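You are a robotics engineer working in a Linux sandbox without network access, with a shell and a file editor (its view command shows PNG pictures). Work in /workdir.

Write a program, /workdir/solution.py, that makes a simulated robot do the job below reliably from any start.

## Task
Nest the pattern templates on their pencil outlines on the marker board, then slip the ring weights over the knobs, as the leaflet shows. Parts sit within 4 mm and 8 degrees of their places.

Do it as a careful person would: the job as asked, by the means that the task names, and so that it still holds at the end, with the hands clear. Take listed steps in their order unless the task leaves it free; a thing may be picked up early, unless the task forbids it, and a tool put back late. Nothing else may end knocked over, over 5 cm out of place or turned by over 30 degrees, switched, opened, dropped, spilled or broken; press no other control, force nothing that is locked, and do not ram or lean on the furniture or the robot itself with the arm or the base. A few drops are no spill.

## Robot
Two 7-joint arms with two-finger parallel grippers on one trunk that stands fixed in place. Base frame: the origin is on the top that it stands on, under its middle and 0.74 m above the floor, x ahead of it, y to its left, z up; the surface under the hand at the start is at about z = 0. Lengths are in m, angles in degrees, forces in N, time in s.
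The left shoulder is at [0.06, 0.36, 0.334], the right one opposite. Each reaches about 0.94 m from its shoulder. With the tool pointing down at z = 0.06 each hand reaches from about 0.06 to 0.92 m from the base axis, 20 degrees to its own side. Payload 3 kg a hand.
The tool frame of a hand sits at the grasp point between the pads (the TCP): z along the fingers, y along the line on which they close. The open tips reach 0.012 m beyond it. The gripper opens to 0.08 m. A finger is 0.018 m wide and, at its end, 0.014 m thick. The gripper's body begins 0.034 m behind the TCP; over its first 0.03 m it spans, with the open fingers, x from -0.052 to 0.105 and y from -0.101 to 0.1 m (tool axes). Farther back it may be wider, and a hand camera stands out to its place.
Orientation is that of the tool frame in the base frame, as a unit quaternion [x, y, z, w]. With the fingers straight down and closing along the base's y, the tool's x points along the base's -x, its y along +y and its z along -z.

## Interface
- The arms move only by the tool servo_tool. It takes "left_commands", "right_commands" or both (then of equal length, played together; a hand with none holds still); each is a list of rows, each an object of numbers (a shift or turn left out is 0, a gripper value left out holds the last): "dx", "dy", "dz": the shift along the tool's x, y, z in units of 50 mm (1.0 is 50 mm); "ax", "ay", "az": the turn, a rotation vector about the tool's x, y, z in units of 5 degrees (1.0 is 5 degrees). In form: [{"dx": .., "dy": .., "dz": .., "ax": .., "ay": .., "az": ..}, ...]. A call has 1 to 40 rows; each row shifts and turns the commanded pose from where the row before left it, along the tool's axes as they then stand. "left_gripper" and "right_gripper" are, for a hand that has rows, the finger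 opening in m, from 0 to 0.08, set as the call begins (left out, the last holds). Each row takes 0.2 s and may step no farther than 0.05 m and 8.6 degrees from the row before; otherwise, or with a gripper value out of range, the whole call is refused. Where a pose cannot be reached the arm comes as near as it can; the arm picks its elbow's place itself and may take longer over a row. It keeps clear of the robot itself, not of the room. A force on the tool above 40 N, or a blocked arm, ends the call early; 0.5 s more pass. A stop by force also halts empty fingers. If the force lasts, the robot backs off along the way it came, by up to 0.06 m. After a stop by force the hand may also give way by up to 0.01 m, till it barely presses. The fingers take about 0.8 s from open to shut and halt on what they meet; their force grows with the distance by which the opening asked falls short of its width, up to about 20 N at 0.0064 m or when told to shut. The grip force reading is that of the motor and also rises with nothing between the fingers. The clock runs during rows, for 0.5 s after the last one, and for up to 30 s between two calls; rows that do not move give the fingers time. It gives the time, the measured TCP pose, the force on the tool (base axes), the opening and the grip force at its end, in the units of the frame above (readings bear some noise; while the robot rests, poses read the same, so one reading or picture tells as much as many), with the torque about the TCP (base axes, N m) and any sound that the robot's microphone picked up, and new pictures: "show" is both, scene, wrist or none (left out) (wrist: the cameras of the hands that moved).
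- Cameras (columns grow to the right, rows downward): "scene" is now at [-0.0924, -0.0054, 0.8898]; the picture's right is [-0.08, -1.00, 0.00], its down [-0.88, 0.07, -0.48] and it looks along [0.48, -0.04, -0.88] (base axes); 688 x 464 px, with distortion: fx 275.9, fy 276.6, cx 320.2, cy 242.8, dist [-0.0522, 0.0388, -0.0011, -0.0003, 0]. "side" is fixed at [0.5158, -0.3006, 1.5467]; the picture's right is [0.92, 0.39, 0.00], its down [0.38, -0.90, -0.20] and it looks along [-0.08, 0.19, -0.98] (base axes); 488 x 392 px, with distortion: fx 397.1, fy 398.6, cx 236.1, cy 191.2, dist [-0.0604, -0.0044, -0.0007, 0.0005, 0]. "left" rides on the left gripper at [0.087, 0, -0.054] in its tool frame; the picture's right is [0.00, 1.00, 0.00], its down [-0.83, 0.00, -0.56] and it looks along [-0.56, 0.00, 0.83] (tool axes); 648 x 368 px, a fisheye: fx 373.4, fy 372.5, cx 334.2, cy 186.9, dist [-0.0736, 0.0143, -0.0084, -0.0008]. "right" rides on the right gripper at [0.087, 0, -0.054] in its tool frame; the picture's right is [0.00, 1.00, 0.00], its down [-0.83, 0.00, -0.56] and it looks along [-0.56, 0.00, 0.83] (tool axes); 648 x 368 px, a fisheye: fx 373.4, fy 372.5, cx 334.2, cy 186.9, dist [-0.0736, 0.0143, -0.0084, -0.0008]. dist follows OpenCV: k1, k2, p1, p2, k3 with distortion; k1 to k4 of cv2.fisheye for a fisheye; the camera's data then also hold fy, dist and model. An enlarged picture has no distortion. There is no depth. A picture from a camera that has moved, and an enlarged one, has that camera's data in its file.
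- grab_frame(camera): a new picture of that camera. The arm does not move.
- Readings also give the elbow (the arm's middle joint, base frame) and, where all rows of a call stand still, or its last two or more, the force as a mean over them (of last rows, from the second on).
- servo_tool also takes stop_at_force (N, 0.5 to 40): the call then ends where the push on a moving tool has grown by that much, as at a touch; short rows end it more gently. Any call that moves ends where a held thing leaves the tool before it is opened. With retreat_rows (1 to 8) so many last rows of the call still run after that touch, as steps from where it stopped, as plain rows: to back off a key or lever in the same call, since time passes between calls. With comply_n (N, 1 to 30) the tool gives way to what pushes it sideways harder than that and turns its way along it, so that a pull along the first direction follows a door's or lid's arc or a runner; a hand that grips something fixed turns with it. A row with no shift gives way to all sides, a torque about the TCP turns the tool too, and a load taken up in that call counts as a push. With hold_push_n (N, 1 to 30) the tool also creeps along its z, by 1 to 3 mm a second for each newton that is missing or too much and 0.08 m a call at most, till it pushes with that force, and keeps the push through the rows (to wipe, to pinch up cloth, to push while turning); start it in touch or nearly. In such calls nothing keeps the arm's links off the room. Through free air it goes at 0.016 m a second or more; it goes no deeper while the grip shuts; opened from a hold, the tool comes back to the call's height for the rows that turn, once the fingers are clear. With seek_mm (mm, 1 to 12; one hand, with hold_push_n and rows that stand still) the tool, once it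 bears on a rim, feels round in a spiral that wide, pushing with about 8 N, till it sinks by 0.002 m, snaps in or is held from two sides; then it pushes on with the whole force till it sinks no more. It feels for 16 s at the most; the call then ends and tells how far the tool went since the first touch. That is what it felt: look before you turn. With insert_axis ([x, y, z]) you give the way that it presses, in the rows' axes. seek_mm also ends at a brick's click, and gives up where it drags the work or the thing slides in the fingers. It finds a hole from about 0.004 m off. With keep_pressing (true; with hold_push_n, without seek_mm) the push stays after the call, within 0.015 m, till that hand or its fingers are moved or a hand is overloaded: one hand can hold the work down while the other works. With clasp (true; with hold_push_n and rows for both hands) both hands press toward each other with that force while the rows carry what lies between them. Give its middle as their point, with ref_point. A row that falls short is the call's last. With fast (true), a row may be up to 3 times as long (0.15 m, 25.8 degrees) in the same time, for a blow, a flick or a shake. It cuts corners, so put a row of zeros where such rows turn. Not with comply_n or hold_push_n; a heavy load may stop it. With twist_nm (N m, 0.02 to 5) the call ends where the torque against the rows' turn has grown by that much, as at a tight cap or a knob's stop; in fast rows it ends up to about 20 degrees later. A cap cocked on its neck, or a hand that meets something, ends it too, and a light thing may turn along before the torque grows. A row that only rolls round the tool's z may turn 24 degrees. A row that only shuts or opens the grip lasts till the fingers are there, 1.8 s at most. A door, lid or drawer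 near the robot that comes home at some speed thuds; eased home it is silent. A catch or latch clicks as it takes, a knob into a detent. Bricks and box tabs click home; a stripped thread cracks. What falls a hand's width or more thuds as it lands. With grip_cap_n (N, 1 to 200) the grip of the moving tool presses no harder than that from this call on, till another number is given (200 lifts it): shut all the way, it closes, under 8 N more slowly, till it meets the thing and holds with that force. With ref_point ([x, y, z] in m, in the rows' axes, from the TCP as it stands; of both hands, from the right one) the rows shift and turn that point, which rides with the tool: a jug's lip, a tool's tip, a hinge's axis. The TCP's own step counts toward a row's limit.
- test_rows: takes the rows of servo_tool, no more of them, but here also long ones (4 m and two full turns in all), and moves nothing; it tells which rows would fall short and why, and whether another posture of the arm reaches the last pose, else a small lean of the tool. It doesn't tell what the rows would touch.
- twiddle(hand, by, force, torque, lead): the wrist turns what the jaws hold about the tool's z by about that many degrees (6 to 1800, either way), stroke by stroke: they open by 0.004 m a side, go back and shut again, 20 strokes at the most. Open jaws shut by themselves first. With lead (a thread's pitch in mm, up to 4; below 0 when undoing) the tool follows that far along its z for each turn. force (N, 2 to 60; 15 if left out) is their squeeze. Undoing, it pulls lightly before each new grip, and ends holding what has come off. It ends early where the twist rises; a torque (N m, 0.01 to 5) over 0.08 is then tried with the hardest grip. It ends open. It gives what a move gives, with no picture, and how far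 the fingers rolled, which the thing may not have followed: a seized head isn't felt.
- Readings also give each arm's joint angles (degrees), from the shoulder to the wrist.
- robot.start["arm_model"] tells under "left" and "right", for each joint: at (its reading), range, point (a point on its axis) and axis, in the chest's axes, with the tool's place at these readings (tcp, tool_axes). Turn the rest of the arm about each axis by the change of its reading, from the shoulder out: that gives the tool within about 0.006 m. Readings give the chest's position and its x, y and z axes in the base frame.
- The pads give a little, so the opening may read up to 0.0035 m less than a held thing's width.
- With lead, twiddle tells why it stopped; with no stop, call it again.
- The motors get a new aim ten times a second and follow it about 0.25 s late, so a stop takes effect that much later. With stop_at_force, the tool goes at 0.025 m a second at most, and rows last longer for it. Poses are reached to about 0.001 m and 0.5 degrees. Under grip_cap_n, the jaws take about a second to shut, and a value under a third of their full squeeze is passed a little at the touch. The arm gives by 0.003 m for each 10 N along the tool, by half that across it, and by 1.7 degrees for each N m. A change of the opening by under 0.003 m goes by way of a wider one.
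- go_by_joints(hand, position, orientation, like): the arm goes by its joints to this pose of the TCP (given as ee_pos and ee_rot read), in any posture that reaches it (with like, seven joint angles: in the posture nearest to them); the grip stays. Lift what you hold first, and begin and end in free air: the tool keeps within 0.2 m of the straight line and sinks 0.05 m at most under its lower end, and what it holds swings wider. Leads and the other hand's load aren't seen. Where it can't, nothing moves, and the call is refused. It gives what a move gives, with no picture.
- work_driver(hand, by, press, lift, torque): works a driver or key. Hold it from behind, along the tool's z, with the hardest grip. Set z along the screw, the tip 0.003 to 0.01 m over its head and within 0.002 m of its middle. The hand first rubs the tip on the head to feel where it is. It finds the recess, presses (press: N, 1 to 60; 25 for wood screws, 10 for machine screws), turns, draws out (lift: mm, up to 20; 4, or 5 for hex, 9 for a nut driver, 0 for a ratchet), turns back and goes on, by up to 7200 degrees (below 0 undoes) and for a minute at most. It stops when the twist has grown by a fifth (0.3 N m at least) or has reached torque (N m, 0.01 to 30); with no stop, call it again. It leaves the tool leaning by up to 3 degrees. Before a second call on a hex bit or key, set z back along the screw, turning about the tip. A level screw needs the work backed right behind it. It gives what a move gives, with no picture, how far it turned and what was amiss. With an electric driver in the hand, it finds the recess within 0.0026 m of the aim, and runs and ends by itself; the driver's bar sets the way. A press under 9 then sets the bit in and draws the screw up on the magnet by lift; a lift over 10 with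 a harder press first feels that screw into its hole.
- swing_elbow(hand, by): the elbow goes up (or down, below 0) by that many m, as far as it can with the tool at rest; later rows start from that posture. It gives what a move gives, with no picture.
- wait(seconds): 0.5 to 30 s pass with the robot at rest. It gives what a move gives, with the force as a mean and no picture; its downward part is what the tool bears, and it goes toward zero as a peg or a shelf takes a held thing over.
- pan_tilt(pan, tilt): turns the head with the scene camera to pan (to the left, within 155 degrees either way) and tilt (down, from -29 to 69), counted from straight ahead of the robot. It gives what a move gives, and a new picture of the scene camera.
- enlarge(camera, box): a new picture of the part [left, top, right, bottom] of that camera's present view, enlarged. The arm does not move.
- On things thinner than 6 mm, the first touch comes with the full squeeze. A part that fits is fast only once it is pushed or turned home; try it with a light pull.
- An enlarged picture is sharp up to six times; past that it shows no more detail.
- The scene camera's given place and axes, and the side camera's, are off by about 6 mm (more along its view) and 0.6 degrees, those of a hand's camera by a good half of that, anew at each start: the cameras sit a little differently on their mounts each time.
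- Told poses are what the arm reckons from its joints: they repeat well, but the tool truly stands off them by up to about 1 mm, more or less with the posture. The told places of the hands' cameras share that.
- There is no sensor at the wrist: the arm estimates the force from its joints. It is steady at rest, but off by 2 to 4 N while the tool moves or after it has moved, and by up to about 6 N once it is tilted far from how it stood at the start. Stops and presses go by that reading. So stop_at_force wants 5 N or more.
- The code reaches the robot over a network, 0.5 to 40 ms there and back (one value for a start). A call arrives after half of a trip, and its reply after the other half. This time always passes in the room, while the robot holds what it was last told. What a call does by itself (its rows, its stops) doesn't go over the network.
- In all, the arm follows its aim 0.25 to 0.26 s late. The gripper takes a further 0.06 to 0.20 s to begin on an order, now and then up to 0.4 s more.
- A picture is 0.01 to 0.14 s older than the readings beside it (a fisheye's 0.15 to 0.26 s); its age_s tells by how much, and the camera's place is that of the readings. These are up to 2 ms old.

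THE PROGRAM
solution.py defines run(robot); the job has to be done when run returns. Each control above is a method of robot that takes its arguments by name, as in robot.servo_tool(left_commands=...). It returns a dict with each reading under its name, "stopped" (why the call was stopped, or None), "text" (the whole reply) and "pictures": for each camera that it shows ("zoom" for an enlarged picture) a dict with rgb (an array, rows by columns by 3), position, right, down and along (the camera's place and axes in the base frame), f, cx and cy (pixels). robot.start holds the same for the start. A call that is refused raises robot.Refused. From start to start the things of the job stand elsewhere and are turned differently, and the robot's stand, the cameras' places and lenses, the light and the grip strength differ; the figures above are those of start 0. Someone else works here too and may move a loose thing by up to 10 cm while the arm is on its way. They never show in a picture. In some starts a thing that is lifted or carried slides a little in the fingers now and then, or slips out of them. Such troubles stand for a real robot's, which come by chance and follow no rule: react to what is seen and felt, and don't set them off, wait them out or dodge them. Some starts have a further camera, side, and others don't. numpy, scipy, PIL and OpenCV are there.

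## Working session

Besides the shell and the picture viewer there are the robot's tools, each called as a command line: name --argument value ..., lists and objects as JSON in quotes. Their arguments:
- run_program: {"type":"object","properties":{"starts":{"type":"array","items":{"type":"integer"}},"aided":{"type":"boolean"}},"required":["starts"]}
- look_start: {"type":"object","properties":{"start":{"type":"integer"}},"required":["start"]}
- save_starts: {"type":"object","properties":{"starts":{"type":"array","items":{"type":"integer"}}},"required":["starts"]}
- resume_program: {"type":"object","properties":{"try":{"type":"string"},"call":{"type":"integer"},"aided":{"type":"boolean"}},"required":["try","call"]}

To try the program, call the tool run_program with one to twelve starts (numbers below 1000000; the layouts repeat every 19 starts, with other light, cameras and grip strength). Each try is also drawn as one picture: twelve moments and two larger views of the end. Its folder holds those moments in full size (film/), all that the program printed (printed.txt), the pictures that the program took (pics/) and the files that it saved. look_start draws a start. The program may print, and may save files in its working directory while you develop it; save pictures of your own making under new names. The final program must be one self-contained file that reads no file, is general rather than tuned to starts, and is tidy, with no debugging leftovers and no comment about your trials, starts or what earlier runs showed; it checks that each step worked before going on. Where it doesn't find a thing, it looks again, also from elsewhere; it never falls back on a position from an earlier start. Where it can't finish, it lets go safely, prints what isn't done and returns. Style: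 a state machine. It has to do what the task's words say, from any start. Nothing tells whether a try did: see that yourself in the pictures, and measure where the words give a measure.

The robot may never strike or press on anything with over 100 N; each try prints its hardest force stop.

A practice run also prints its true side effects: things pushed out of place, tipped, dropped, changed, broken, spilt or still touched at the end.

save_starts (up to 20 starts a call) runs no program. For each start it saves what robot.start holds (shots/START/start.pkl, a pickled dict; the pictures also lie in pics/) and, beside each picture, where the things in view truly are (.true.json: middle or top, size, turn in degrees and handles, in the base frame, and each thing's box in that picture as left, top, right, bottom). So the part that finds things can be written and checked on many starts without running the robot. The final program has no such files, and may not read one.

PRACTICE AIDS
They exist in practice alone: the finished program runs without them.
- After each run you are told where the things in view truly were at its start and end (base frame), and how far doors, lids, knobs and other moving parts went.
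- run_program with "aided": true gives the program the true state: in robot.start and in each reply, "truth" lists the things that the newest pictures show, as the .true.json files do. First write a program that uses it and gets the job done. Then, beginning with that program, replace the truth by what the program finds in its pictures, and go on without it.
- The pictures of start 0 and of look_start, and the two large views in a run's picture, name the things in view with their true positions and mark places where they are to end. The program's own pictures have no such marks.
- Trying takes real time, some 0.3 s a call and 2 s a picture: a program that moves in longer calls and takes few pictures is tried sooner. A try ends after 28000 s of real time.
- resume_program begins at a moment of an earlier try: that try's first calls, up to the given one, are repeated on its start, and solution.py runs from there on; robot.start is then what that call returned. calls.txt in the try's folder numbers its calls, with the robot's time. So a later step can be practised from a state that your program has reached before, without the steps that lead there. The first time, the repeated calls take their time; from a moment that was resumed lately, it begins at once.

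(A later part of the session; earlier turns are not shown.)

```bash
cd /workdir && cat src/c_motion.py
```

```text
# ------------------------------------------------------------------------------ the arms, the room

UPPER_ARM, FOREARM, ELBOW_OFFSET = 0.316, 0.384, 0.0825
WRIST_TO_TOOL = np.array([-0.088, 0, 0.207])
JOINT_OFFSETS = {3: (ELBOW_OFFSET, 0, UPPER_ARM), 4: (-ELBOW_OFFSET, 0, FOREARM), 6: WRIST_TO_TOOL}
COLUMN_RADIUS, WIDE_OPEN = 0.102, 0.08
GRIP_GAP, TRAVEL_GAP = 2 * MM, 9 * MM
TOUCH_FORCE = 10


def spheres_along(*rods):
    """Spheres, as rows of x, y, z and radius, that fill rods given by their two ends and radius."""
    return np.vstack([np.linspace((*a, r), (*b, r), 1 + int(np.ceil(np.linalg.norm(np.subtract(a, b)) / r)))
                      for a, b, r in rods])


def carried(poses, spheres):
    centres = apply(poses, spheres[:, :3])
    return np.concatenate([centres, np.broadcast_to(spheres[:, 3:], centres.shape[:-1] + (1,))], -1)


LINKS = {
    1: spheres_along(((0, 0.04, 0.07), (0, 0, 0.17), 0.06)),
    2: spheres_along(((0, 0, 0.216), (0, 0, 0.256), 0.06), ((0.0825, 0.02, 0.316), (0.0825, 0.06, 0.316), 0.06)),
    3: spheres_along(((0, -0.02, 0), (0, -0.06, 0), 0.06), ((-0.0825, 0, 0.06), (-0.0825, 0, 0.1), 0.062)),
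    4: spheres_along(((0, 0, -0.22), (0, 0.04, -0.185), 0.06), ((0, 0.08, -0.13), (0, 0.095, -0.06), 0.042),
                     ((0, 0.055, 0), (0, 0.075, 0), 0.062)),
    5: spheres_along(((0, 0, 0), (-0.04, 0, 0), 0.052), ((-0.08, 0, 0.01), (-0.08, 0, -0.035), 0.055)),
}
HAND_BODY = spheres_along(
    *(((x, -0.092, -0.048), (x, 0.092, -0.048), 0.013) for x in (-0.008, 0.008)),
    ((0, -0.078, -0.072), (0, 0.078, -0.072), 0.028), ((0, -0.075, -0.095), (0, 0.075, -0.095), 0.032),
    ((0, -0.07, -0.13), (0, 0.07, -0.13), 0.037), ((0, 0, -0.13), (0, 0, -0.16), 0.048),
    *(((-0.043, y, -0.061), (-0.043, y, -0.08), 0.013) for y in (-0.007, 0.007)),
    ((0.03, 0, -0.1), (0.08, 0, -0.078), 0.013), ((0.094, -0.002, -0.072), (0.094, 0.002, -0.072), 0.021))
HAND_BOUNDS = spheres_along(((0.01, -0.03, -0.06), (0.01, 0.03, -0.06), 0.105))


def hand_spheres(width):
    rods = [rod for x, s in product((-0.0055, 0.0055), (-1, 1)) for rod in (
        ((x, s * (width / 2 + 0.004), 0.006), (x, s * (width / 2 + 0.011), 0.006), 0.004),
        ((x, s * (width / 2 + 0.009), -0.002), (x, s * (width / 2 + 0.021), -0.028), 0.006))]
    return np.vstack([HAND_BODY, spheres_along(*rods)])


def part_spheres(kind):
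    """Spheres that fill a part's plate."""
    border = border_points(kind.outline[::1 + len(kind.outline) // 20], 9 * MM)[0]
    points = np.vstack([border, 0.7 * border[::2], 0.35 * border[::3]])
    return at_height(at_height(points, 2 * MM), 2 * MM)


def outside_both(a, b):
    """The distance from a body that is the overlap of two, from the distances along their normals."""
    return np.hypot(np.maximum(a, 0), np.maximum(b, 0)) + np.minimum(np.maximum(a, b), 0)


class Room:
    """What the arms keep clear of. The table stands in a corner, with a side table to its right."""
    CELL, CORNER, SHAPE = 1.5 * MM, np.array([-0.25, -1.0]), (1334, 800)

    def __init__(self, table, half_size, leaflet, trays):
        self.table, self.half_size, self.leaflet, self.trays = table, half_size, leaflet, trays
        self.layers = {}

    def table_outline(self):
        return apply(self.table, at_height(rectangle(*self.half_size), 0))[:, :2]

    def leaflet_corners(self):
        ridge = [(LEAFLET_HEIGHT / np.tan(LEAFLET_SLOPE), y, LEAFLET_HEIGHT) for y in LEAFLET_FOOT[1:3, 1]]
        return apply(self.leaflet, np.vstack([at_height(LEAFLET_FOOT, 0), ridge]))

    def floor(self, board, point):
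        """The height of the surface under a point."""
        if distance_outside(apply(board, at_height(BOARD_OUTSIDE, 0))[:, :2], [point])[0] < 0:
            return PAPER_Z
        return TRAY_FLOOR_Z * any(distance_outside(tray, [point])[0] < 0 for tray in self.trays)

    def furnish(self, board, parts):
        """Map, for each height, the distance to the things on the table that are so high."""
        frame = [apply(board, at_height(outline, 0)) for outline in (BOARD_OUTSIDE, BOARD_INSIDE)]
        shapes = [(frame, FRAME_Z), (frame[:1], PAPER_Z)]
        for tray in self.trays:
            inner = tray + unit(tray.mean(0) - tray) * TRAY_RIM_WIDTH * np.sqrt(2)
            shapes += [([tray, inner], TRAY_RIM_Z), ([tray], TRAY_FLOOR_Z)]
        for part in parts:
            plate, handle = part.plate(), part.handle()
            hull = cv2.convexHull(handle[:, :2].astype(np.float32))[:, 0]
            shapes += [([plate], plate[:, 2].mean()), ([hull], handle[:, 2].max())]
        masks = {}
        for outlines, height in shapes:
            mask = masks.setdefault(round(height, 3), np.ones(self.SHAPE, np.uint8))
            corners = [np.round((o[:, :2] - self.CORNER) / self.CELL * 16).astype(np.int32) for o in outlines]
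            cv2.fillPoly(mask, corners, 0, shift=4)
        self.layers = {z: self.CELL * cv2.distanceTransform(mask, cv2.DIST_L2, 5) for z, mask in masks.items()}

    def fixtures_gap(self, points):
        """The distance from the walls, the side table's things, the leaflet and the camera post."""
        x, y, z = np.moveaxis(apply(np.linalg.inv(self.table), points), -1, 0)
        gaps = [self.half_size[0] - x, self.half_size[1] - y, outside_both(y + self.half_size[1] + 0.04, z - 0.15)]
        x, y, z = np.moveaxis(apply(np.linalg.inv(self.leaflet), points), -1, 0)
        face = np.maximum(z * np.cos(LEAFLET_SLOPE) - x * np.sin(LEAFLET_SLOPE), z - LEAFLET_HEIGHT)
        gaps.append(outside_both(face, np.abs(y) - LEAFLET_FOOT[0, 1]))
        x, y, z = np.moveaxis(points, -1, 0)
        clamp = np.minimum(outside_both(np.abs(x) - 0.08, np.abs(y) - 0.026), np.hypot(x, y) - 0.048)
        gaps += [outside_both(clamp, z - 0.112), np.hypot(np.maximum(x, 0), y) - 0.025]
        return np.min(gaps, 0) - 4 * MM

    def gap(self, spheres, headroom):
        """How far each sphere stays from all things but those that it passes over by the headroom."""
        points, radii = spheres[..., :3], spheres[..., 3]
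        gaps = self.fixtures_gap(points)
        low = points[..., 2] - radii < max(self.layers, default=0) + headroom
        z, lowest = points[low, 2], (points[..., 2] - radii)[low]
        column, row = np.clip(np.round((points[low, :2] - self.CORNER) / self.CELL).astype(int),
                              0, np.array(self.SHAPE[::-1]) - 1).T
        nearest = np.where(lowest < headroom, np.minimum(gaps[low], z), gaps[low])
        for height, distances in self.layers.items():
            distance = np.hypot(distances[row, column], np.maximum(z - height, 0))
            nearest = np.where(lowest < height + headroom, np.minimum(nearest, distance), nearest)
        gaps[low] = nearest
        return gaps - radii


class Arm:
    """One arm: its kinematics, its last readings and its simple moves."""

    def __init__(self, robot, side):
        model = robot.start["arm_model"][side]
        self.robot, self.side = robot, side
        self.shoulder = np.array(robot.start["chest position"]) + model["point"][0]
        self.mirror = np.sign(model["axis"][0][2])
        self.signs = np.where(np.arange(7) % 2, 1, self.mirror)
        self.lowest, self.highest = np.radians(model["range"]).T
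        self.camera = Camera(robot.start["pictures"][side])
        self.other = None
        self.load = np.zeros((0, 4))
        self.note(robot.start)
        self.parking = self.posture

    def frames(self, postures):
        frames, frame = [], make_pose(np.eye(3), self.shoulder)
        for joint, angles in enumerate((postures * self.signs).T):
            frame = frame @ make_pose(rot(2 - joint % 2, angles), JOINT_OFFSETS.get(joint, (0, 0, 0)))
            frames.append(frame)
        return frames

    def solve(self, tools, rolls, flipped):
        """The joint angles for tool poses, given the last joint and the wrist's side; NaN if there are none."""
        wrist = tools[..., :3, :3] @ rot(2, -rolls * self.mirror)
        reach = tools[..., :3, 3] - wrist @ WRIST_TO_TOOL - self.shoulder
        upper, fore = np.hypot(UPPER_ARM, ELBOW_OFFSET), np.hypot(FOREARM, ELBOW_OFFSET)
        with np.errstate(invalid="ignore", divide="ignore"):
            elbow = (np.arccos((np.sum(reach ** 2, -1) - upper ** 2 - fore ** 2) / (2 * upper * fore))
                     + np.arctan2(ELBOW_OFFSET, UPPER_ARM) + np.arctan2(ELBOW_OFFSET, FOREARM))
            across = ELBOW_OFFSET * (np.cos(elbow) - 1) - UPPER_ARM * np.sin(elbow)
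            along = ELBOW_OFFSET * np.sin(elbow) + UPPER_ARM * np.cos(elbow) + FOREARM
            x, y, z = np.moveaxis(np.einsum("...ji,...j->...i", wrist, reach), -1, 0)
            twist = np.arcsin(-y / across)
            twist = np.where(flipped, np.copysign(np.pi, twist) - twist, twist)
            bend = (np.arctan2(across * np.cos(twist), along) - np.arctan2(x, z) + np.pi / 2) % (2 * np.pi) - np.pi / 2
            ball = wrist @ rot(1, -bend) @ rot(2, -twist) @ rot(1, -elbow)
            way = np.copysign(1, -ball[..., 2, 0])
            angles = (np.arctan2(way * ball[..., 1, 2], way * ball[..., 0, 2]), way * np.arccos(ball[..., 2, 2]),
                      np.arctan2(way * ball[..., 2, 1], -way * ball[..., 2, 0]), elbow, twist, bend, rolls * self.mirror)
        return np.stack(np.broadcast_arrays(*angles), -1) * self.signs

    def strain(self, postures):
        """How awkward postures are; infinite at the limits of the joints."""
        spare = np.minimum(postures - self.lowest, self.highest - postures)
        strain = np.sum(ramp(spare, 25 * DEG, 3 * DEG) ** 2, -1) + np.abs(postures[..., [2, 4]]) @ (0.7, 0.5)
        return np.where((spare > 3 * DEG).all(-1), strain, np.inf)

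    def bodies(self, postures):
        """The spheres of the links, and the poses of the tool."""
        frames = self.frames(postures)
        links = [carried(frames[joint], spheres * (1, self.mirror, 1, 1)) for joint, spheres in LINKS.items()]
        return np.concatenate(links, -2), frames[-1]

    def gaps(self, room, spheres, headroom, own_column=True):
        """How far each sphere stays from the room, the columns and the parked other arm."""
        points, distances = spheres[..., :3], []
        for arm in [self.other, self][:1 + own_column]:
            off_axis = np.linalg.norm(points[..., :2] - arm.shoulder[:2], axis=-1)
            radius = COLUMN_RADIUS + 0.04 * (arm is not self) * (points[..., 2] > 0.2)
            distances.append(outside_both(off_axis - radius, points[..., 2] - 0.5))
        links, tool = self.other.bodies(self.other.parking)
        other = np.vstack([links, carried(tool, HAND_BOUNDS)])
        distances.append((cdist(points.reshape(-1, 3), other[:, :3]) - other[:, 3] - 0.02).min(1).reshape(off_axis.shape))
        return np.minimum(room.gap(spheres, headroom), np.min(distances, 0) - spheres[..., 3])

    def travel_gaps(self, room, postures):
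        """The centres of all spheres of the arm and its load in these postures, and their gaps."""
        links, tools = self.bodies(postures)
        hand = carried(tools, np.vstack([hand_spheres(self.width), self.load]))
        return (np.hstack([hand, links])[..., :3],
                np.hstack([self.gaps(room, hand, TRAVEL_GAP), self.gaps(room, links, TRAVEL_GAP, False)]))

    def best_postures(self, room, tools, width, lift=0.0):
        """For each tool pose, the cost of coming down to it by the lift, and the posture to begin in."""
        costs, postures = np.full(len(tools), np.inf), np.zeros((len(tools), 7))
        gaps = np.min([self.gaps(room, carried(raised(tools, height), hand_spheres(width)), GRIP_GAP).min(1)
                       for height in {0.0, lift}], 0)
        toward = np.einsum("nji,nj->ni", tools[:, :3, :3], self.shoulder - tools[:, :3, 3])
        rolls = np.arange(0, 360, 7.5) * DEG - self.mirror * np.arctan2(toward[:, 1], toward[:, 0])[:, None]
        rolls = (rolls - self.lowest[6]) % (2 * np.pi) + self.lowest[6]
        index, roll, flipped = np.nonzero(np.broadcast_to(gaps[:, None, None] > GRIP_GAP, rolls.shape + (2,)))
        down, up = (self.solve(raised(tools[index], height), rolls[index, roll], flipped) for height in (0.0, lift))
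        strain = np.maximum(self.strain(down), self.strain(up))
        keep = (strain < 6) & (np.abs(up - down)[:, 3:].max(1) < 30 * DEG)
        if keep.any():
            index, down, up = index[keep], down[keep], up[keep]
            link_gaps = np.min([self.gaps(room, self.bodies(q)[0], GRIP_GAP, False).min(1) for q in (down, up)], 0)
            cost = strain[keep] + 2 * ramp(gaps[index], 0.02, GRIP_GAP) ** 2 + 3 * ramp(link_gaps, 0.05, 0.01) ** 2
            cost[link_gaps < 0.01] = np.inf
            worst_first = np.argsort(-cost)
            costs[index[worst_first]], postures[index[worst_first]] = cost[worst_first], up[worst_first]
        return costs, postures

    def path(self, room, goal, random):
        """Postures to go through on the way to a posture, each in free reach of the one before."""
        ends = np.array([self.posture, goal])
        (end_points, end_gaps), end_tools = self.travel_gaps(room, ends), self.frames(ends)[-1]

        def free(a, b):
            postures = np.linspace(a, b, 2 + int(np.abs(b - a) @ (0.7, 0.7, 0.5, 0.5, 0.3, 0.3, 0.15) / 0.012))
            tools = self.frames(postures)[-1]
            swerve = np.linalg.norm(tools[:, :3, 3] - np.linspace(*tools[[0, -1], :3, 3], len(tools)), axis=1)
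            tips = (tools[:, 2, :3] @ end_tools[:, 2, :3].T).max(1).min() < np.cos(20 * DEG)
            if swerve.max() > 0.12 or (tips and len(self.load)):
                return False
            points, gaps = self.travel_gaps(room, postures)
            near_end = 1 - ramp(np.linalg.norm(points[:, None] - end_points, axis=-1), 0, 0.1) ** 2
            return (gaps > TRAVEL_GAP - (near_end * np.maximum(TRAVEL_GAP + MM - end_gaps, 0)).max(1)).all()

        if free(*ends):
            return [goal]
        count = 160
        shares = random.random((count, 1))
        turns = Rotation.from_matrix(end_tools[:, :3, :3])
        vias = make_pose(rot(2, random.uniform(-np.pi, np.pi, count)) @ turns.as_matrix()[np.arange(count) % 2],
                         end_tools[0, :3, 3] * shares + end_tools[1, :3, 3] * (1 - shares))
        vias[:, :3, 3] += np.c_[random.normal(0, 0.09, (count, 2)), random.exponential(0.04, count)]
        costs, postures = self.best_postures(room, vias, self.width)
        jolted = np.repeat(ends, 20, 0) + random.normal(0, 9 * DEG, (40, 7))
        nodes = np.vstack([postures[np.isfinite(costs)], jolted[np.isfinite(self.strain(jolted))]])
        nodes = np.vstack([ends, nodes[self.travel_gaps(room, nodes)[1].min(1) > TRAVEL_GAP]])
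        heights = self.frames(nodes)[-1][:, 2, 3]
        effort = cdist(nodes, nodes, w=(1, 1, 0.6, 1, 0.5, 0.5, 0.3)) + 0.15 + 2 * (heights + heights[:, None])
        cleared = set()
        for _ in range(500):
            route, before = [1], dijkstra(effort, indices=0, return_predecessors=True)[1]
            while route[0] > 0:
                route.insert(0, before[route[0]])
            if route[0] < 0:
                break
            for a, b in zip(route, route[1:]):
                if (a, b) not in cleared and not free(nodes[a], nodes[b]):
                    effort[a, b] = effort[b, a] = np.inf
                    break
                cleared.add((a, b))
            else:
                return nodes[route[1:]]
        raise Trouble(f"no free way for the {self.side} arm")

    def note(self, reply):
        """Take the readings from a reply; tells why the call was stopped, if it was."""
        self.posture = np.radians(reply[self.side + "_joint angles"])
        self.tool = make_pose(Rotation.from_quat(reply[self.side + "_ee_rot"]).as_matrix(), reply[self.side + "_ee_pos"])
        self.width = reply[self.side + "_gripper_width"]
        return reply["stopped"]

    def check_arrival(self, stopped, goal):
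        distance, angle = difference(self.tool, goal)
        if stopped or distance > 5 * MM or angle > 3 * DEG:
            raise Trouble(f"the {self.side} arm did not finish its move ({stopped or 'out of reach'})")

    def go(self, posture):
        goal = self.frames(posture)[-1]
        reply = self.robot.go_by_joints(hand=self.side, position=goal[:3, 3].tolist(), like=np.degrees(posture).tolist(),
                                        orientation=Rotation.from_matrix(goal[:3, :3]).as_quat().tolist())
        self.check_arrival(self.note(reply), goal)

    def rows(self, legs):
        """Servo rows in straight lines through poses, each given with the longest step toward it."""
        rows, pose = [], self.tool
        for goal, step in legs:
            distance, angle = difference(pose, goal)
            count = int(np.clip(np.ceil(max(distance, 0.15 * angle) / step), 1, 40 // len(legs)))
            turn = Rotation.from_matrix(pose[:3, :3].T @ goal[:3, :3]).as_rotvec() / count
            for done in range(count):
                shift = (goal - pose)[:3, 3] @ pose[:3, :3] @ Rotation.from_rotvec(turn * done).as_matrix() / count
                rows.append(dict(zip(("dx", "dy", "dz", "ax", "ay", "az"), np.r_[shift / 0.05, turn / DEG / 5].tolist())))
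            pose = goal
        return {self.side + "_commands": rows}

    def servo(self, *legs, **options):
        self.check_arrival(self.note(self.robot.servo_tool(**self.rows(legs), **options)), legs[-1][0])

    def press(self, *legs):
        """Move as servo does, but only as far as a light touch."""
        self.note(self.robot.servo_tool(**self.rows(legs), stop_at_force=TOUCH_FORCE))

    def set_fingers(self, width):
        still = {self.side + "_commands": [{"dx": 0.0}] * 3, self.side + "_gripper": float(width)}
        self.note(self.robot.servo_tool(**still))

    def rest(self, seconds=0.5):
        self.note(self.robot.wait(seconds=seconds))

    def look(self, points=None):
        """Come to rest and take an enlarged picture of these points, or a wide one."""
        self.rest()
        camera = self.camera
        box = (camera.wide_box() if points is None else
               camera.box_around(apply(np.linalg.inv(self.tool @ CAMERA_ON_TOOL @ camera.mount), points)))
        return View(self.robot.enlarge(camera=self.side, box=box)["pictures"]["zoom"], camera, self.width)
```

```bash
cd /workdir && cat src/d_job.py
```

```text
# ------------------------------------------------------------------------------- the state machine

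LEANS = np.array([-24, -12, 0, 12, 22, 32, 40, 47, 54]) * DEG
YAWS = np.arange(0, 360, 10) * DEG
LEAN_COSTS = ((LEANS[:, None] - 10 * DEG) / (22 * DEG)) ** 2
CARRY_Z, FINGER_ROOM = 0.053, 10 * MM
MOST_SETBACKS_IN_A_ROW, MOST_STEPS = 10, 500


def grips(kind):
    """The tool's poses in a part's frame, by lean and yaw, with the fingertips just clear of what is below."""
    lean, yaw = np.meshgrid(LEANS, YAWS, indexing="ij")
    poses = hand_down(yaw, lean)
    tips = 2.6 * MM if kind is RING else kind.thickness + 5 * MM
    poses[..., 2, 3] = tips + 0.010 * np.cos(lean) + 0.009 * np.abs(np.sin(lean))
    return poses


def viewpoints(target, distance, yaws, leans):
    """Tool poses from which the camera looks at a point."""
    tools = hand_down(*(grid.ravel() for grid in np.meshgrid(yaws, leans)))
    tools[:, :3, 3] = target - (tools @ CAMERA_ON_TOOL @ (0, 0, distance, 1))[:, :3]
    return tools


def lift_from(pose):
    return max(CARRY_Z - pose[2, 3], 0.04)


@dataclass
class Plan:
    """One move of a part: into a slot or, with no slot, to a spare place."""
    cost: float
    arm: Arm
    part: Part
    grip: np.ndarray
    posture: np.ndarray
    goal: np.ndarray
    slot: Slot = None


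class State(Enum):
    RAISE_HANDS = auto()
    SURVEY = auto()
    CALIBRATE = auto()
    FIND_PARTS = auto()
    SEARCH = auto()
    CHOOSE = auto()
    APPROACH = auto()
    GRASP = auto()
    CARRY = auto()
    SET_DOWN = auto()
    RELEASE = auto()
    INSPECT = auto()
    RECOVER = auto()
    LET_GO = auto()
    WITHDRAW = auto()
    DONE = auto()


class Job:
    """Each state has a method of the same name, which returns the next state or raises Trouble."""

    def __init__(self, robot):
        self.robot = robot
        self.arms = left, right = Arm(robot, "left"), Arm(robot, "right")
        left.other, right.other = right, left
        self.board, self.room, self.loose = Board(), None, []
        self.plan, self.held = None, None
        self.parked = set()
        self.inspected = True
        self.setbacks = 0
        self.random = np.random.default_rng(0)

    def run(self):
        state, steps = State.RAISE_HANDS, 0
        while state is not State.DONE:
            steps += 1
            if steps == MOST_STEPS:
                state = State.LET_GO
            try:
                state = getattr(self, state.name.lower())()
            except (Trouble, self.robot.Refused) as trouble:
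                print(f"{state.name}: {trouble}")
                self.setbacks += 1
                onward = State.RECOVER if self.setbacks <= MOST_SETBACKS_IN_A_ROW else State.LET_GO
                state = {State.LET_GO: State.WITHDRAW, State.WITHDRAW: State.DONE}.get(state, onward)
        missing = [f"{slot.kind.name} (step {slot.step})" for slot in self.open_slots()]
        print("Not done: " + ", ".join(missing) if missing else
              "All parts are in place." if self.inspected else "Not done: the last check of the board")

    # ---- states: getting to know the table

    def raise_hands(self):
        for arm in self.arms:
            if arm.tool[2, 3] < 0.4:
                arm.servo((raised(arm.tool, 0.42 - arm.tool[2, 3]), 0.04))
        for arm in sorted(self.arms, key=lambda a: -abs(a.tool[1, 3])):
            tool = self.lookouts([arm.shoulder[1] * 0.83])[0]
            toward = (arm.shoulder - tool[:3, 3]) @ tool[:3, :3]
            arm.go(arm.solve(tool, -arm.mirror * np.arctan2(toward[1], toward[0]), False))
            arm.parking = arm.posture
        self.parked = set(self.arms)
        return State.SURVEY

    def survey(self):
        for arm in sorted(self.arms, key=lambda a: a.tool[2, 3]):
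            self.park(arm)
        views = [arm.look() for arm in self.arms]
        top = TopView(views, (0.35, 0), 0.9, 4 * MM)
        table, half_size = find_table(top)
        free = top.inside(apply(table, at_height(rectangle(*half_size), 0)))
        self.locate_board(top, free)
        free &= ~top.inside(self.board.outline())
        leaflet = find_leaflet(views, top, table, free)
        free &= ~top.inside(apply(leaflet, at_height(LEAFLET_FOOT, 0)))
        self.room = Room(table, half_size, leaflet, find_trays(views, top, free))
        self.furnish()
        return State.FIND_PARTS if all(arm.camera.calibrated for arm in self.arms) else State.CALIBRATE

    def calibrate(self):
        arm = next(arm for arm in self.arms if not arm.camera.calibrated)
        arm.camera.mount, arm.camera.stretch = np.eye(4), np.ones(2)
        views, poses = [], []
        for turn, lean, distance in ((0, 30, 0.32), (-80, 10, 0.2), (80, 10, 0.2), (170, 10, 0.2)):
            self.view_board(arm, arm.mirror * turn * DEG, lean * DEG, distance)
            views.append(arm.look(self.board.outline(1.15)))
            pose, support = self.board.track(views[-1], self.board.pose, ROUGH)
            if support < 0.5:
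                raise Trouble("the board's outlines are not clear")
            poses.append(pose)
        self.board.pose, error = self.board.calibrate(views, poses)
        if error > 0.6 * MM:
            raise Trouble(f"the views of the {arm.side} camera do not agree")
        arm.camera.calibrated = True
        return State.SURVEY if arm.other.camera.calibrated else State.CALIBRATE

    def find_parts(self):
        for arm in self.arms:
            self.scan(arm, own_side=True)
        return State.CHOOSE

    def search(self):
        """Look over the table from other places until the part that is wanted next is found."""
        kind = self.open_slots()[0].kind
        for across, ahead in product((0, 0.6, -0.6), (0, 0.7, -0.6)):
            target = apply(self.room.table, at_height(self.room.half_size[None] * (ahead, across), 0))[0]
            arm = min(self.arms, key=lambda a: abs(a.shoulder[1] - target[1]))
            tools = viewpoints(target, 0.35, YAWS[::3], np.array([0, 15, 30]) * DEG)
            if self.visit(arm, tools, 2 * self.random.random(len(tools))):
                self.scan(arm, own_side=False)
                if any(part.kind is kind for part in self.loose):
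                    return State.CHOOSE
        self.setbacks += MOST_SETBACKS_IN_A_ROW // 3
        raise Trouble(f"no {kind.name} is to be seen")

    # ---- states: moving one part

    def choose(self):
        slots = self.open_slots()
        if not self.inspected and (not slots or slots[0] is next(s for s in self.board.slots if s.kind is RING)):
            return State.INSPECT
        if not slots:
            return State.WITHDRAW
        slot = slots[0]
        goal = self.board.pose @ slot.pose
        strays = [part for part in self.loose if distance_outside(self.board.outline()[:, :2], part.plate()).min() < -0.01]
        parts = [part for part in strays or self.loose if part.kind is slot.kind]
        if not parts and not strays:
            return State.SEARCH
        plans = self.plans(parts, [goal], slot)
        if min((plan.cost for plan in plans), default=np.inf) > 9:
            for part in parts or strays:
                plans += [replace(plan, cost=plan.cost + 3) for plan in self.plans([part], self.spare_places(part)[:4])]
        self.plan = min(plans, key=lambda plan: plan.cost, default=None)
        if self.plan is None:
            raise Trouble(f"no grip for the {slot.kind.name} is clear")
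        return State.APPROACH

    def approach(self):
        arm, part = self.plan.arm, self.plan.part
        self.furnish()
        arm.set_fingers(part.kind.grip_width + FINGER_ROOM)
        self.travel(arm, self.plan.posture)
        seen = self.measure(arm.look(part.surroundings(0.025)), part)
        if seen is None:
            self.loose.remove(part)
            raise Trouble(f"the {part.kind.name} is not where it was")
        part.pose = seen
        return State.GRASP

    def grasp(self):
        arm, part = self.plan.arm, self.plan.part
        aim, lift = part.pose @ self.plan.grip, lift_from(part.pose)
        arm.servo((raised(aim, lift - 0.01), 0.01), (aim, 0.005), stop_at_force=TOUCH_FORCE)
        arm.set_fingers(0)
        self.hold(np.linalg.solve(arm.tool, part.pose))
        self.check_grip()
        arm.servo((raised(arm.tool, 0.012), 0.004), (raised(arm.tool, lift), 0.012))
        self.check_grip()
        return State.CARRY

    def carry(self):
        plan, arm, kind = self.plan, self.plan.arm, self.plan.part.kind
        self.furnish(without=plan.part)
        places = np.array(self.spare_places(plan.part) if plan.goal is None else [plan.goal]).reshape(-1, 1, 4, 4)
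        goals = (places @ make_pose(rot(2, YAWS[::len(YAWS) // kind.symmetry]))).reshape(-1, 4, 4)
        costs, postures = arm.best_postures(self.room, goals @ np.linalg.inv(self.held),
                                            kind.grip_width + FINGER_ROOM, CARRY_Z - goals[:, 2, 3].min(initial=0.01))
        if not np.isfinite(costs).any():
            raise Trouble(f"the {kind.name} cannot be set down as it is held")
        best = np.argmin(costs + 0.3 * np.linalg.norm(postures - arm.posture, axis=1))
        plan.goal = goals[best]
        if plan.slot:
            plan.slot.pose = np.linalg.solve(self.board.pose, plan.goal)
        self.travel(arm, postures[best])
        self.check_grip()
        return State.SET_DOWN

    def set_down(self):
        """Bring the part over its place by sight, touch down, and correct it until it sits."""
        arm, kind = self.plan.arm, self.plan.part.kind
        clear = FLAP.height if kind is RING else 0.01
        goal, seen, aim = self.sight_load()
        arm.servo((raised(aim, clear + 0.01), 0.012), (raised(aim, clear), 0.005), stop_at_force=TOUCH_FORCE)
        goal, seen, aim = self.sight_load()
        height = clear
        for attempt in range(4):
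            arm.servo((raised(aim, height), 0.004))
            arm.press((raised(aim, 3 * MM), 0.003), (aim, MM))
            goal, seen, aim = self.sight_load()
            misfit, above = kind.misfit(seen, goal), seen[2, 3] - goal[2, 3]
            if above < 2 * MM and (kind is RING or not self.plan.slot or misfit < (0.5 + 0.25 * attempt) * MM):
                return State.RELEASE
            height = 3 * MM if above < 2 * MM else clear
            arm.servo((raised(arm.tool, max(height - above, 3 * MM)), 0.004))
        raise Trouble(f"the {kind.name} does not go into its place")

    def release(self):
        arm, part, slot = self.plan.arm, self.plan.part, self.plan.slot
        part.pose = self.plan.goal
        arm.set_fingers(part.kind.grip_width + FINGER_ROOM)
        self.hold(None)
        arm.servo((raised(arm.tool, lift_from(part.pose)), 0.012))
        if slot:
            view = arm.look(part.surroundings(0.06))
            slot.seat = slot.pose
            self.loose.remove(part)
            self.inspected = False
            if not self.check_seat(view, self.sight_board(view), slot, 1.5 * MM):
                raise Trouble(f"the {part.kind.name} does not sit in its place")
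            self.setbacks = 0
        return State.CHOOSE

    def inspect(self):
        arm = self.plan.arm if self.plan else self.arms[0]
        self.furnish()
        self.view_board(arm, 0, 30 * DEG, 0.32)
        arm.set_fingers(WIDE_OPEN)
        view = arm.look(self.board.outline(1.1))
        board = self.sight_board(view)
        if not all([self.check_seat(view, board, slot, 3 * MM) for slot in self.board.slots if slot.seat is not None]):
            raise Trouble("a part is out of its place")
        self.inspected = True
        return State.CHOOSE

    # ---- states: setbacks and the end

    def recover(self):
        if self.room is None:
            return State.RAISE_HANDS
        for arm in self.arms:
            arm.rest(1.0)
            holding = len(arm.load) and arm.width > self.plan.part.kind.grip_width / 2
            if len(arm.load) and not holding:
                self.loose.remove(self.plan.part)
                self.hold(None)
            if arm.tool[2, 3] < CARRY_Z + 0.015:
                arm.servo((raised(arm.tool, CARRY_Z + 0.025 - arm.tool[2, 3]), 0.008))
        if self.held is None:
            return State.SURVEY
        self.plan.slot = self.plan.goal = None
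        return State.CARRY

    def let_go(self):
        for arm in self.arms:
            if len(arm.load):
                arm.press((raised(arm.tool, -(arm.tool @ self.held)[2, 3]), 0.003))
                arm.set_fingers(self.plan.part.kind.grip_width + FINGER_ROOM)
                self.hold(None)
            if arm.tool[2, 3] < CARRY_Z:
                arm.servo((raised(arm.tool, CARRY_Z), 0.012))
        return State.WITHDRAW

    def withdraw(self):
        if self.room:
            self.furnish()
            for arm in sorted(self.arms, key=lambda a: a.tool[2, 3]):
                self.park(arm)
        return State.DONE

    # ---- looking

    def locate_board(self, top, on_table):
        """Find the board and which way round it lies."""
        board = self.board
        board.pose = find_board(top, on_table)
        arm = min(self.arms, key=lambda a: np.linalg.norm(a.tool[:3, 3] - board.pose[:3, 3]))
        view = arm.look(board.outline(1.2))
        pose, support = max((board.track(view, board.pose @ flat_pose(0, 0, 0, turn), ROUGH) for turn in (0, np.pi)),
                            key=lambda result: result[1])
        if support < 0.4:
            raise Trouble("the board's outlines are not clear")
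        board.pose = flat_pose(*view.onto_level(pose[:3, 3], 0), yaw_of(pose))

    def scan(self, arm, own_side):
        """Bring the list of loose parts up to date with what an arm's camera shows."""
        view, room = arm.look(), self.room
        top = TopView([view], room.table[:2, 3], room.half_size.max(), 2.5 * MM, flat_pose(0, 0, 8 * MM),
                      [room.leaflet_corners()])
        area = top.inside(room.table_outline()) & (room.fixtures_gap(at_height(top.points, 0)) > 0)
        if own_side:
            area &= (top.points[..., 1] - (arm.tool[1, 3] + arm.other.tool[1, 3]) / 2) * arm.shoulder[1] > -0.01
        for colour, least_width in (("blue", 0.016), ("tan", 0.024), ("orange", 0.011), ("black", 0.02)):
            kinds, like = [kind for kind in KINDS if kind.colour == colour], top.colour(colour) > 0.5
            for part in [part for part in self.loose if part.kind in kinds]:
                shown = like[top.inside(part.plate()) & top.seen & area]
                if len(shown) > 50 and shown.mean() < 0.5:
                    self.loose.remove(part)
            unknown = like & area
            for _ in range(12):
                for part in self.parts():
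                    if part.kind in kinds:
                        unknown &= ~top.inside(part.surroundings(4 * MM))
                depth = cv2.distanceTransform(unknown.astype(np.uint8), cv2.DIST_L2, 5) * top.cell
                if 2 * depth.max() - top.cell < least_width:
                    break
                point = top.points[np.unravel_index(np.argmax(depth), depth.shape)]
                unknown &= ~top.inside(point + circle(0.025))
                self.identify(arm, kinds, point)

    def identify(self, arm, kinds, point):
        reach = 0.8 * max(kind.radius for kind in kinds)
        view = arm.look(at_height(point + circle(2 * reach + 0.02), 0))
        score, part = recognise(view, kinds, point, reach, self.parts())
        if score < 0.4:
            return
        seen = self.measure(view, part)
        if seen is not None and all(other.kind is not part.kind or difference(seen, other.pose)[0] > 0.012
                                    for other in self.parts()):
            self.loose.append(Part(part.kind, seen))

    def measure(self, view, part):
        """The pose of a loose part near where it is thought to be, lying flat or not; None if it is not there."""
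        others = [other for other in self.parts(without=part) if difference(other.pose, part.pose)[0] < 0.2]
        floor = self.room.floor(self.board.pose, part.pose[:2, 3])
        start = flat_pose(*view.onto_level(part.pose[:3, 3], floor), yaw_of(part.pose))
        turns = (0, np.pi) if part.kind.symmetry == 1 else (0,)
        pose, support = max((track_part(view, Part(part.kind, start @ flat_pose(0, 0, 0, turn)), LEVEL, COARSE, others)
                             for turn in turns), key=lambda result: result[1])
        return pose if support > 0.6 else None

    def sight_board(self, view, others=()):
        pose, support = self.board.track(view, self.board.pose, COARSE[1:], others)
        if support < 0.4 or difference(pose, self.board.pose)[0] > 8 * MM:
            raise Trouble("the board is not where it was")
        return pose

    def sight_load(self):
        """Measure the held part against its place; gives both poses and the tool pose that joins them."""
        arm, kind, slot, goal = self.plan.arm, self.plan.part.kind, self.plan.slot, self.plan.goal
        self.check_grip()
        view = arm.look(np.vstack([Part(kind, arm.tool @ self.held).surroundings(0.015), Part(kind, goal).surroundings(0.04)]))
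        seen, support = track_part(view, Part(kind, arm.tool @ self.held), FREE, COARSE[1:])
        if support < 0.5:
            raise Trouble(f"the {kind.name} is not seen in the fingers")
        self.hold(np.linalg.solve(arm.tool, seen))
        if slot:
            goal = self.sight_board(view, [Part(kind, seen)]) @ self.board.target(slot)
        return goal, seen, goal @ np.linalg.inv(self.held)

    def check_seat(self, view, board, slot, tolerance):
        """Measure the part in a slot; the slot counts as open again unless it sits within the tolerance."""
        part, slot.seat = Part(slot.kind, board @ slot.seat), None
        seen, support = track_part(view, part, LEVEL, FINE, self.board.parts(board))
        seat = np.linalg.solve(board, seen)
        if support > 0.5 and slot.kind.misfit(seat, self.board.target(slot)) < tolerance:
            slot.seat = seat
        return slot.seat is not None

    # ---- planning and moving

    def open_slots(self):
        return [slot for slot in self.board.slots if slot.seat is None]

    def parts(self, without=None):
        return [part for part in self.loose if part is not without] + self.board.parts(self.board.pose)

    def furnish(self, without=None):
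        self.room.furnish(self.board.pose, self.parts(without))

    def hold(self, held):
        self.held = held
        self.plan.arm.load = np.zeros((0, 4)) if held is None else carried(held, part_spheres(self.plan.part.kind))

    def check_grip(self):
        kind = self.plan.part.kind
        if not -4.5 * MM < self.plan.arm.width - kind.grip_width < 3 * MM:
            raise Trouble(f"the {kind.name} is not in the fingers")

    def grip_costs(self, arm, kind, pose):
        costs, postures = arm.best_postures(self.room, (pose @ grips(kind)).reshape(-1, 4, 4),
                                            kind.grip_width + FINGER_ROOM, lift_from(pose))
        return costs.reshape(len(LEANS), -1), postures.reshape(len(LEANS), -1, 7)

    def plans(self, parts, goals, slot=None):
        """For each arm, part and goal, the best grip that is clear at both ends. Setbacks vary the choice."""
        plans = []
        for arm in self.arms if parts else ():
            kind = parts[0].kind
            self.furnish(without=min(parts, key=lambda part: difference(part.pose, self.board.pose)[0]))
            ends = [self.grip_costs(arm, kind, goal) for goal in goals]
            for part in parts:
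                self.furnish(without=part)
                costs, postures = self.grip_costs(arm, kind, part.pose)
                costs = costs + LEAN_COSTS + max(self.setbacks - 1, 0) * self.random.random(costs.shape)
                for goal, (end_costs, end_postures) in zip(goals, ends):
                    total = costs + np.min([
                        np.roll(end_costs, turn, 1) + 0.3 * np.linalg.norm(np.roll(end_postures, turn, 1) - postures, axis=-1)
                        for turn in range(0, len(YAWS), len(YAWS) // kind.symmetry)], 0)
                    best = np.unravel_index(np.argmin(total), total.shape)
                    if np.isfinite(total[best]):
                        plans.append(Plan(total[best], arm, part, grips(kind)[best], postures[best], goal, slot))
        return plans

    def spare_places(self, part):
        """Poses where a part can lie flat and clear of everything, the handiest first."""
        room, places = self.room, []
        self.furnish(without=part)
        points = apply(room.table, at_height(self.random.uniform(-1, 1, (1500, 2)) * (room.half_size - 0.11), 0))[:, :2]
        points = points[distance_outside(self.board.outline()[:, :2], points) > 0]
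        poses = np.array([flat_pose(*point, room.floor(self.board.pose, point), self.random.choice(YAWS))
                          for point in points])
        gaps = room.gap(carried(raised(poses, MM), part_spheres(part.kind)), 0).min(1)
        reach = np.min([np.linalg.norm(points - arm.shoulder[:2], axis=1) for arm in self.arms], 0)
        costs = (ramp(reach, 0.38, 0.2) + ramp(gaps, 0.05, 0) * 0.3 + ramp(room.fixtures_gap(poses[:, :3, 3]), 0.15, 0)
                 + np.linalg.norm(points - part.pose[:2, 3], axis=1))
        return [poses[i] for i in np.argsort(costs) if gaps[i] > 0.012 and reach[i] > 0.25][:20]

    def travel(self, arm, posture):
        self.park(arm.other)
        self.parked.discard(arm)
        for waypoint in arm.path(self.room, posture, self.random):
            arm.go(waypoint)

    def visit(self, arm, tools, penalties):
        """Go to the best of these tool poses, if one is free."""
        self.park(arm.other)
        costs, postures = arm.best_postures(self.room, tools, WIDE_OPEN)
        if np.isfinite(costs).any():
            self.travel(arm, postures[np.argmin(costs + penalties)])
        return np.isfinite(costs).any()

    def view_board(self, arm, turn, lean, distance):
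        """Aim a camera at the board, about so far turned from facing its own shoulder, and so leaning."""
        middle = self.board.pose[:3, 3]
        yaw = np.arctan2(*(arm.shoulder - middle)[1::-1]) + turn
        changes = np.array([0, -10, 10, -20, 20]) * DEG
        penalties = 4 * np.add.outer(np.abs(changes), np.abs(changes)).ravel()
        if not self.visit(arm, viewpoints(middle, distance, yaw + 2 * changes, lean + changes), penalties):
            raise Trouble("no view of the board is free")

    def lookouts(self, sideways):
        shift = 0.01 * min(self.setbacks, 3) * self.random.uniform(-1, 1)
        return np.vstack([viewpoints((0.44 + shift, y, 0), 0.535, [np.pi], [21 * DEG]) for y in sideways])

    def park(self, arm):
        """Take an arm up to its own side of the board, where its camera overlooks that half of the table."""
        if arm not in self.parked:
            spreads = np.arange(0.38, 0.2, -0.02)
            tools = self.lookouts(self.room.table[1, 3] + np.sign(arm.shoulder[1]) * spreads)
            costs, postures = arm.best_postures(self.room, tools, WIDE_OPEN)
            if not np.isfinite(costs).any():
                raise Trouble(f"the {arm.side} arm has no room to withdraw")
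            for waypoint in arm.path(self.room, postures[np.argmin(costs - 10 * spreads)], self.random):
                arm.go(waypoint)
            arm.set_fingers(WIDE_OPEN)
            arm.parking = arm.posture
            self.parked.add(arm)


def run(robot):
    Job(robot).run()
```

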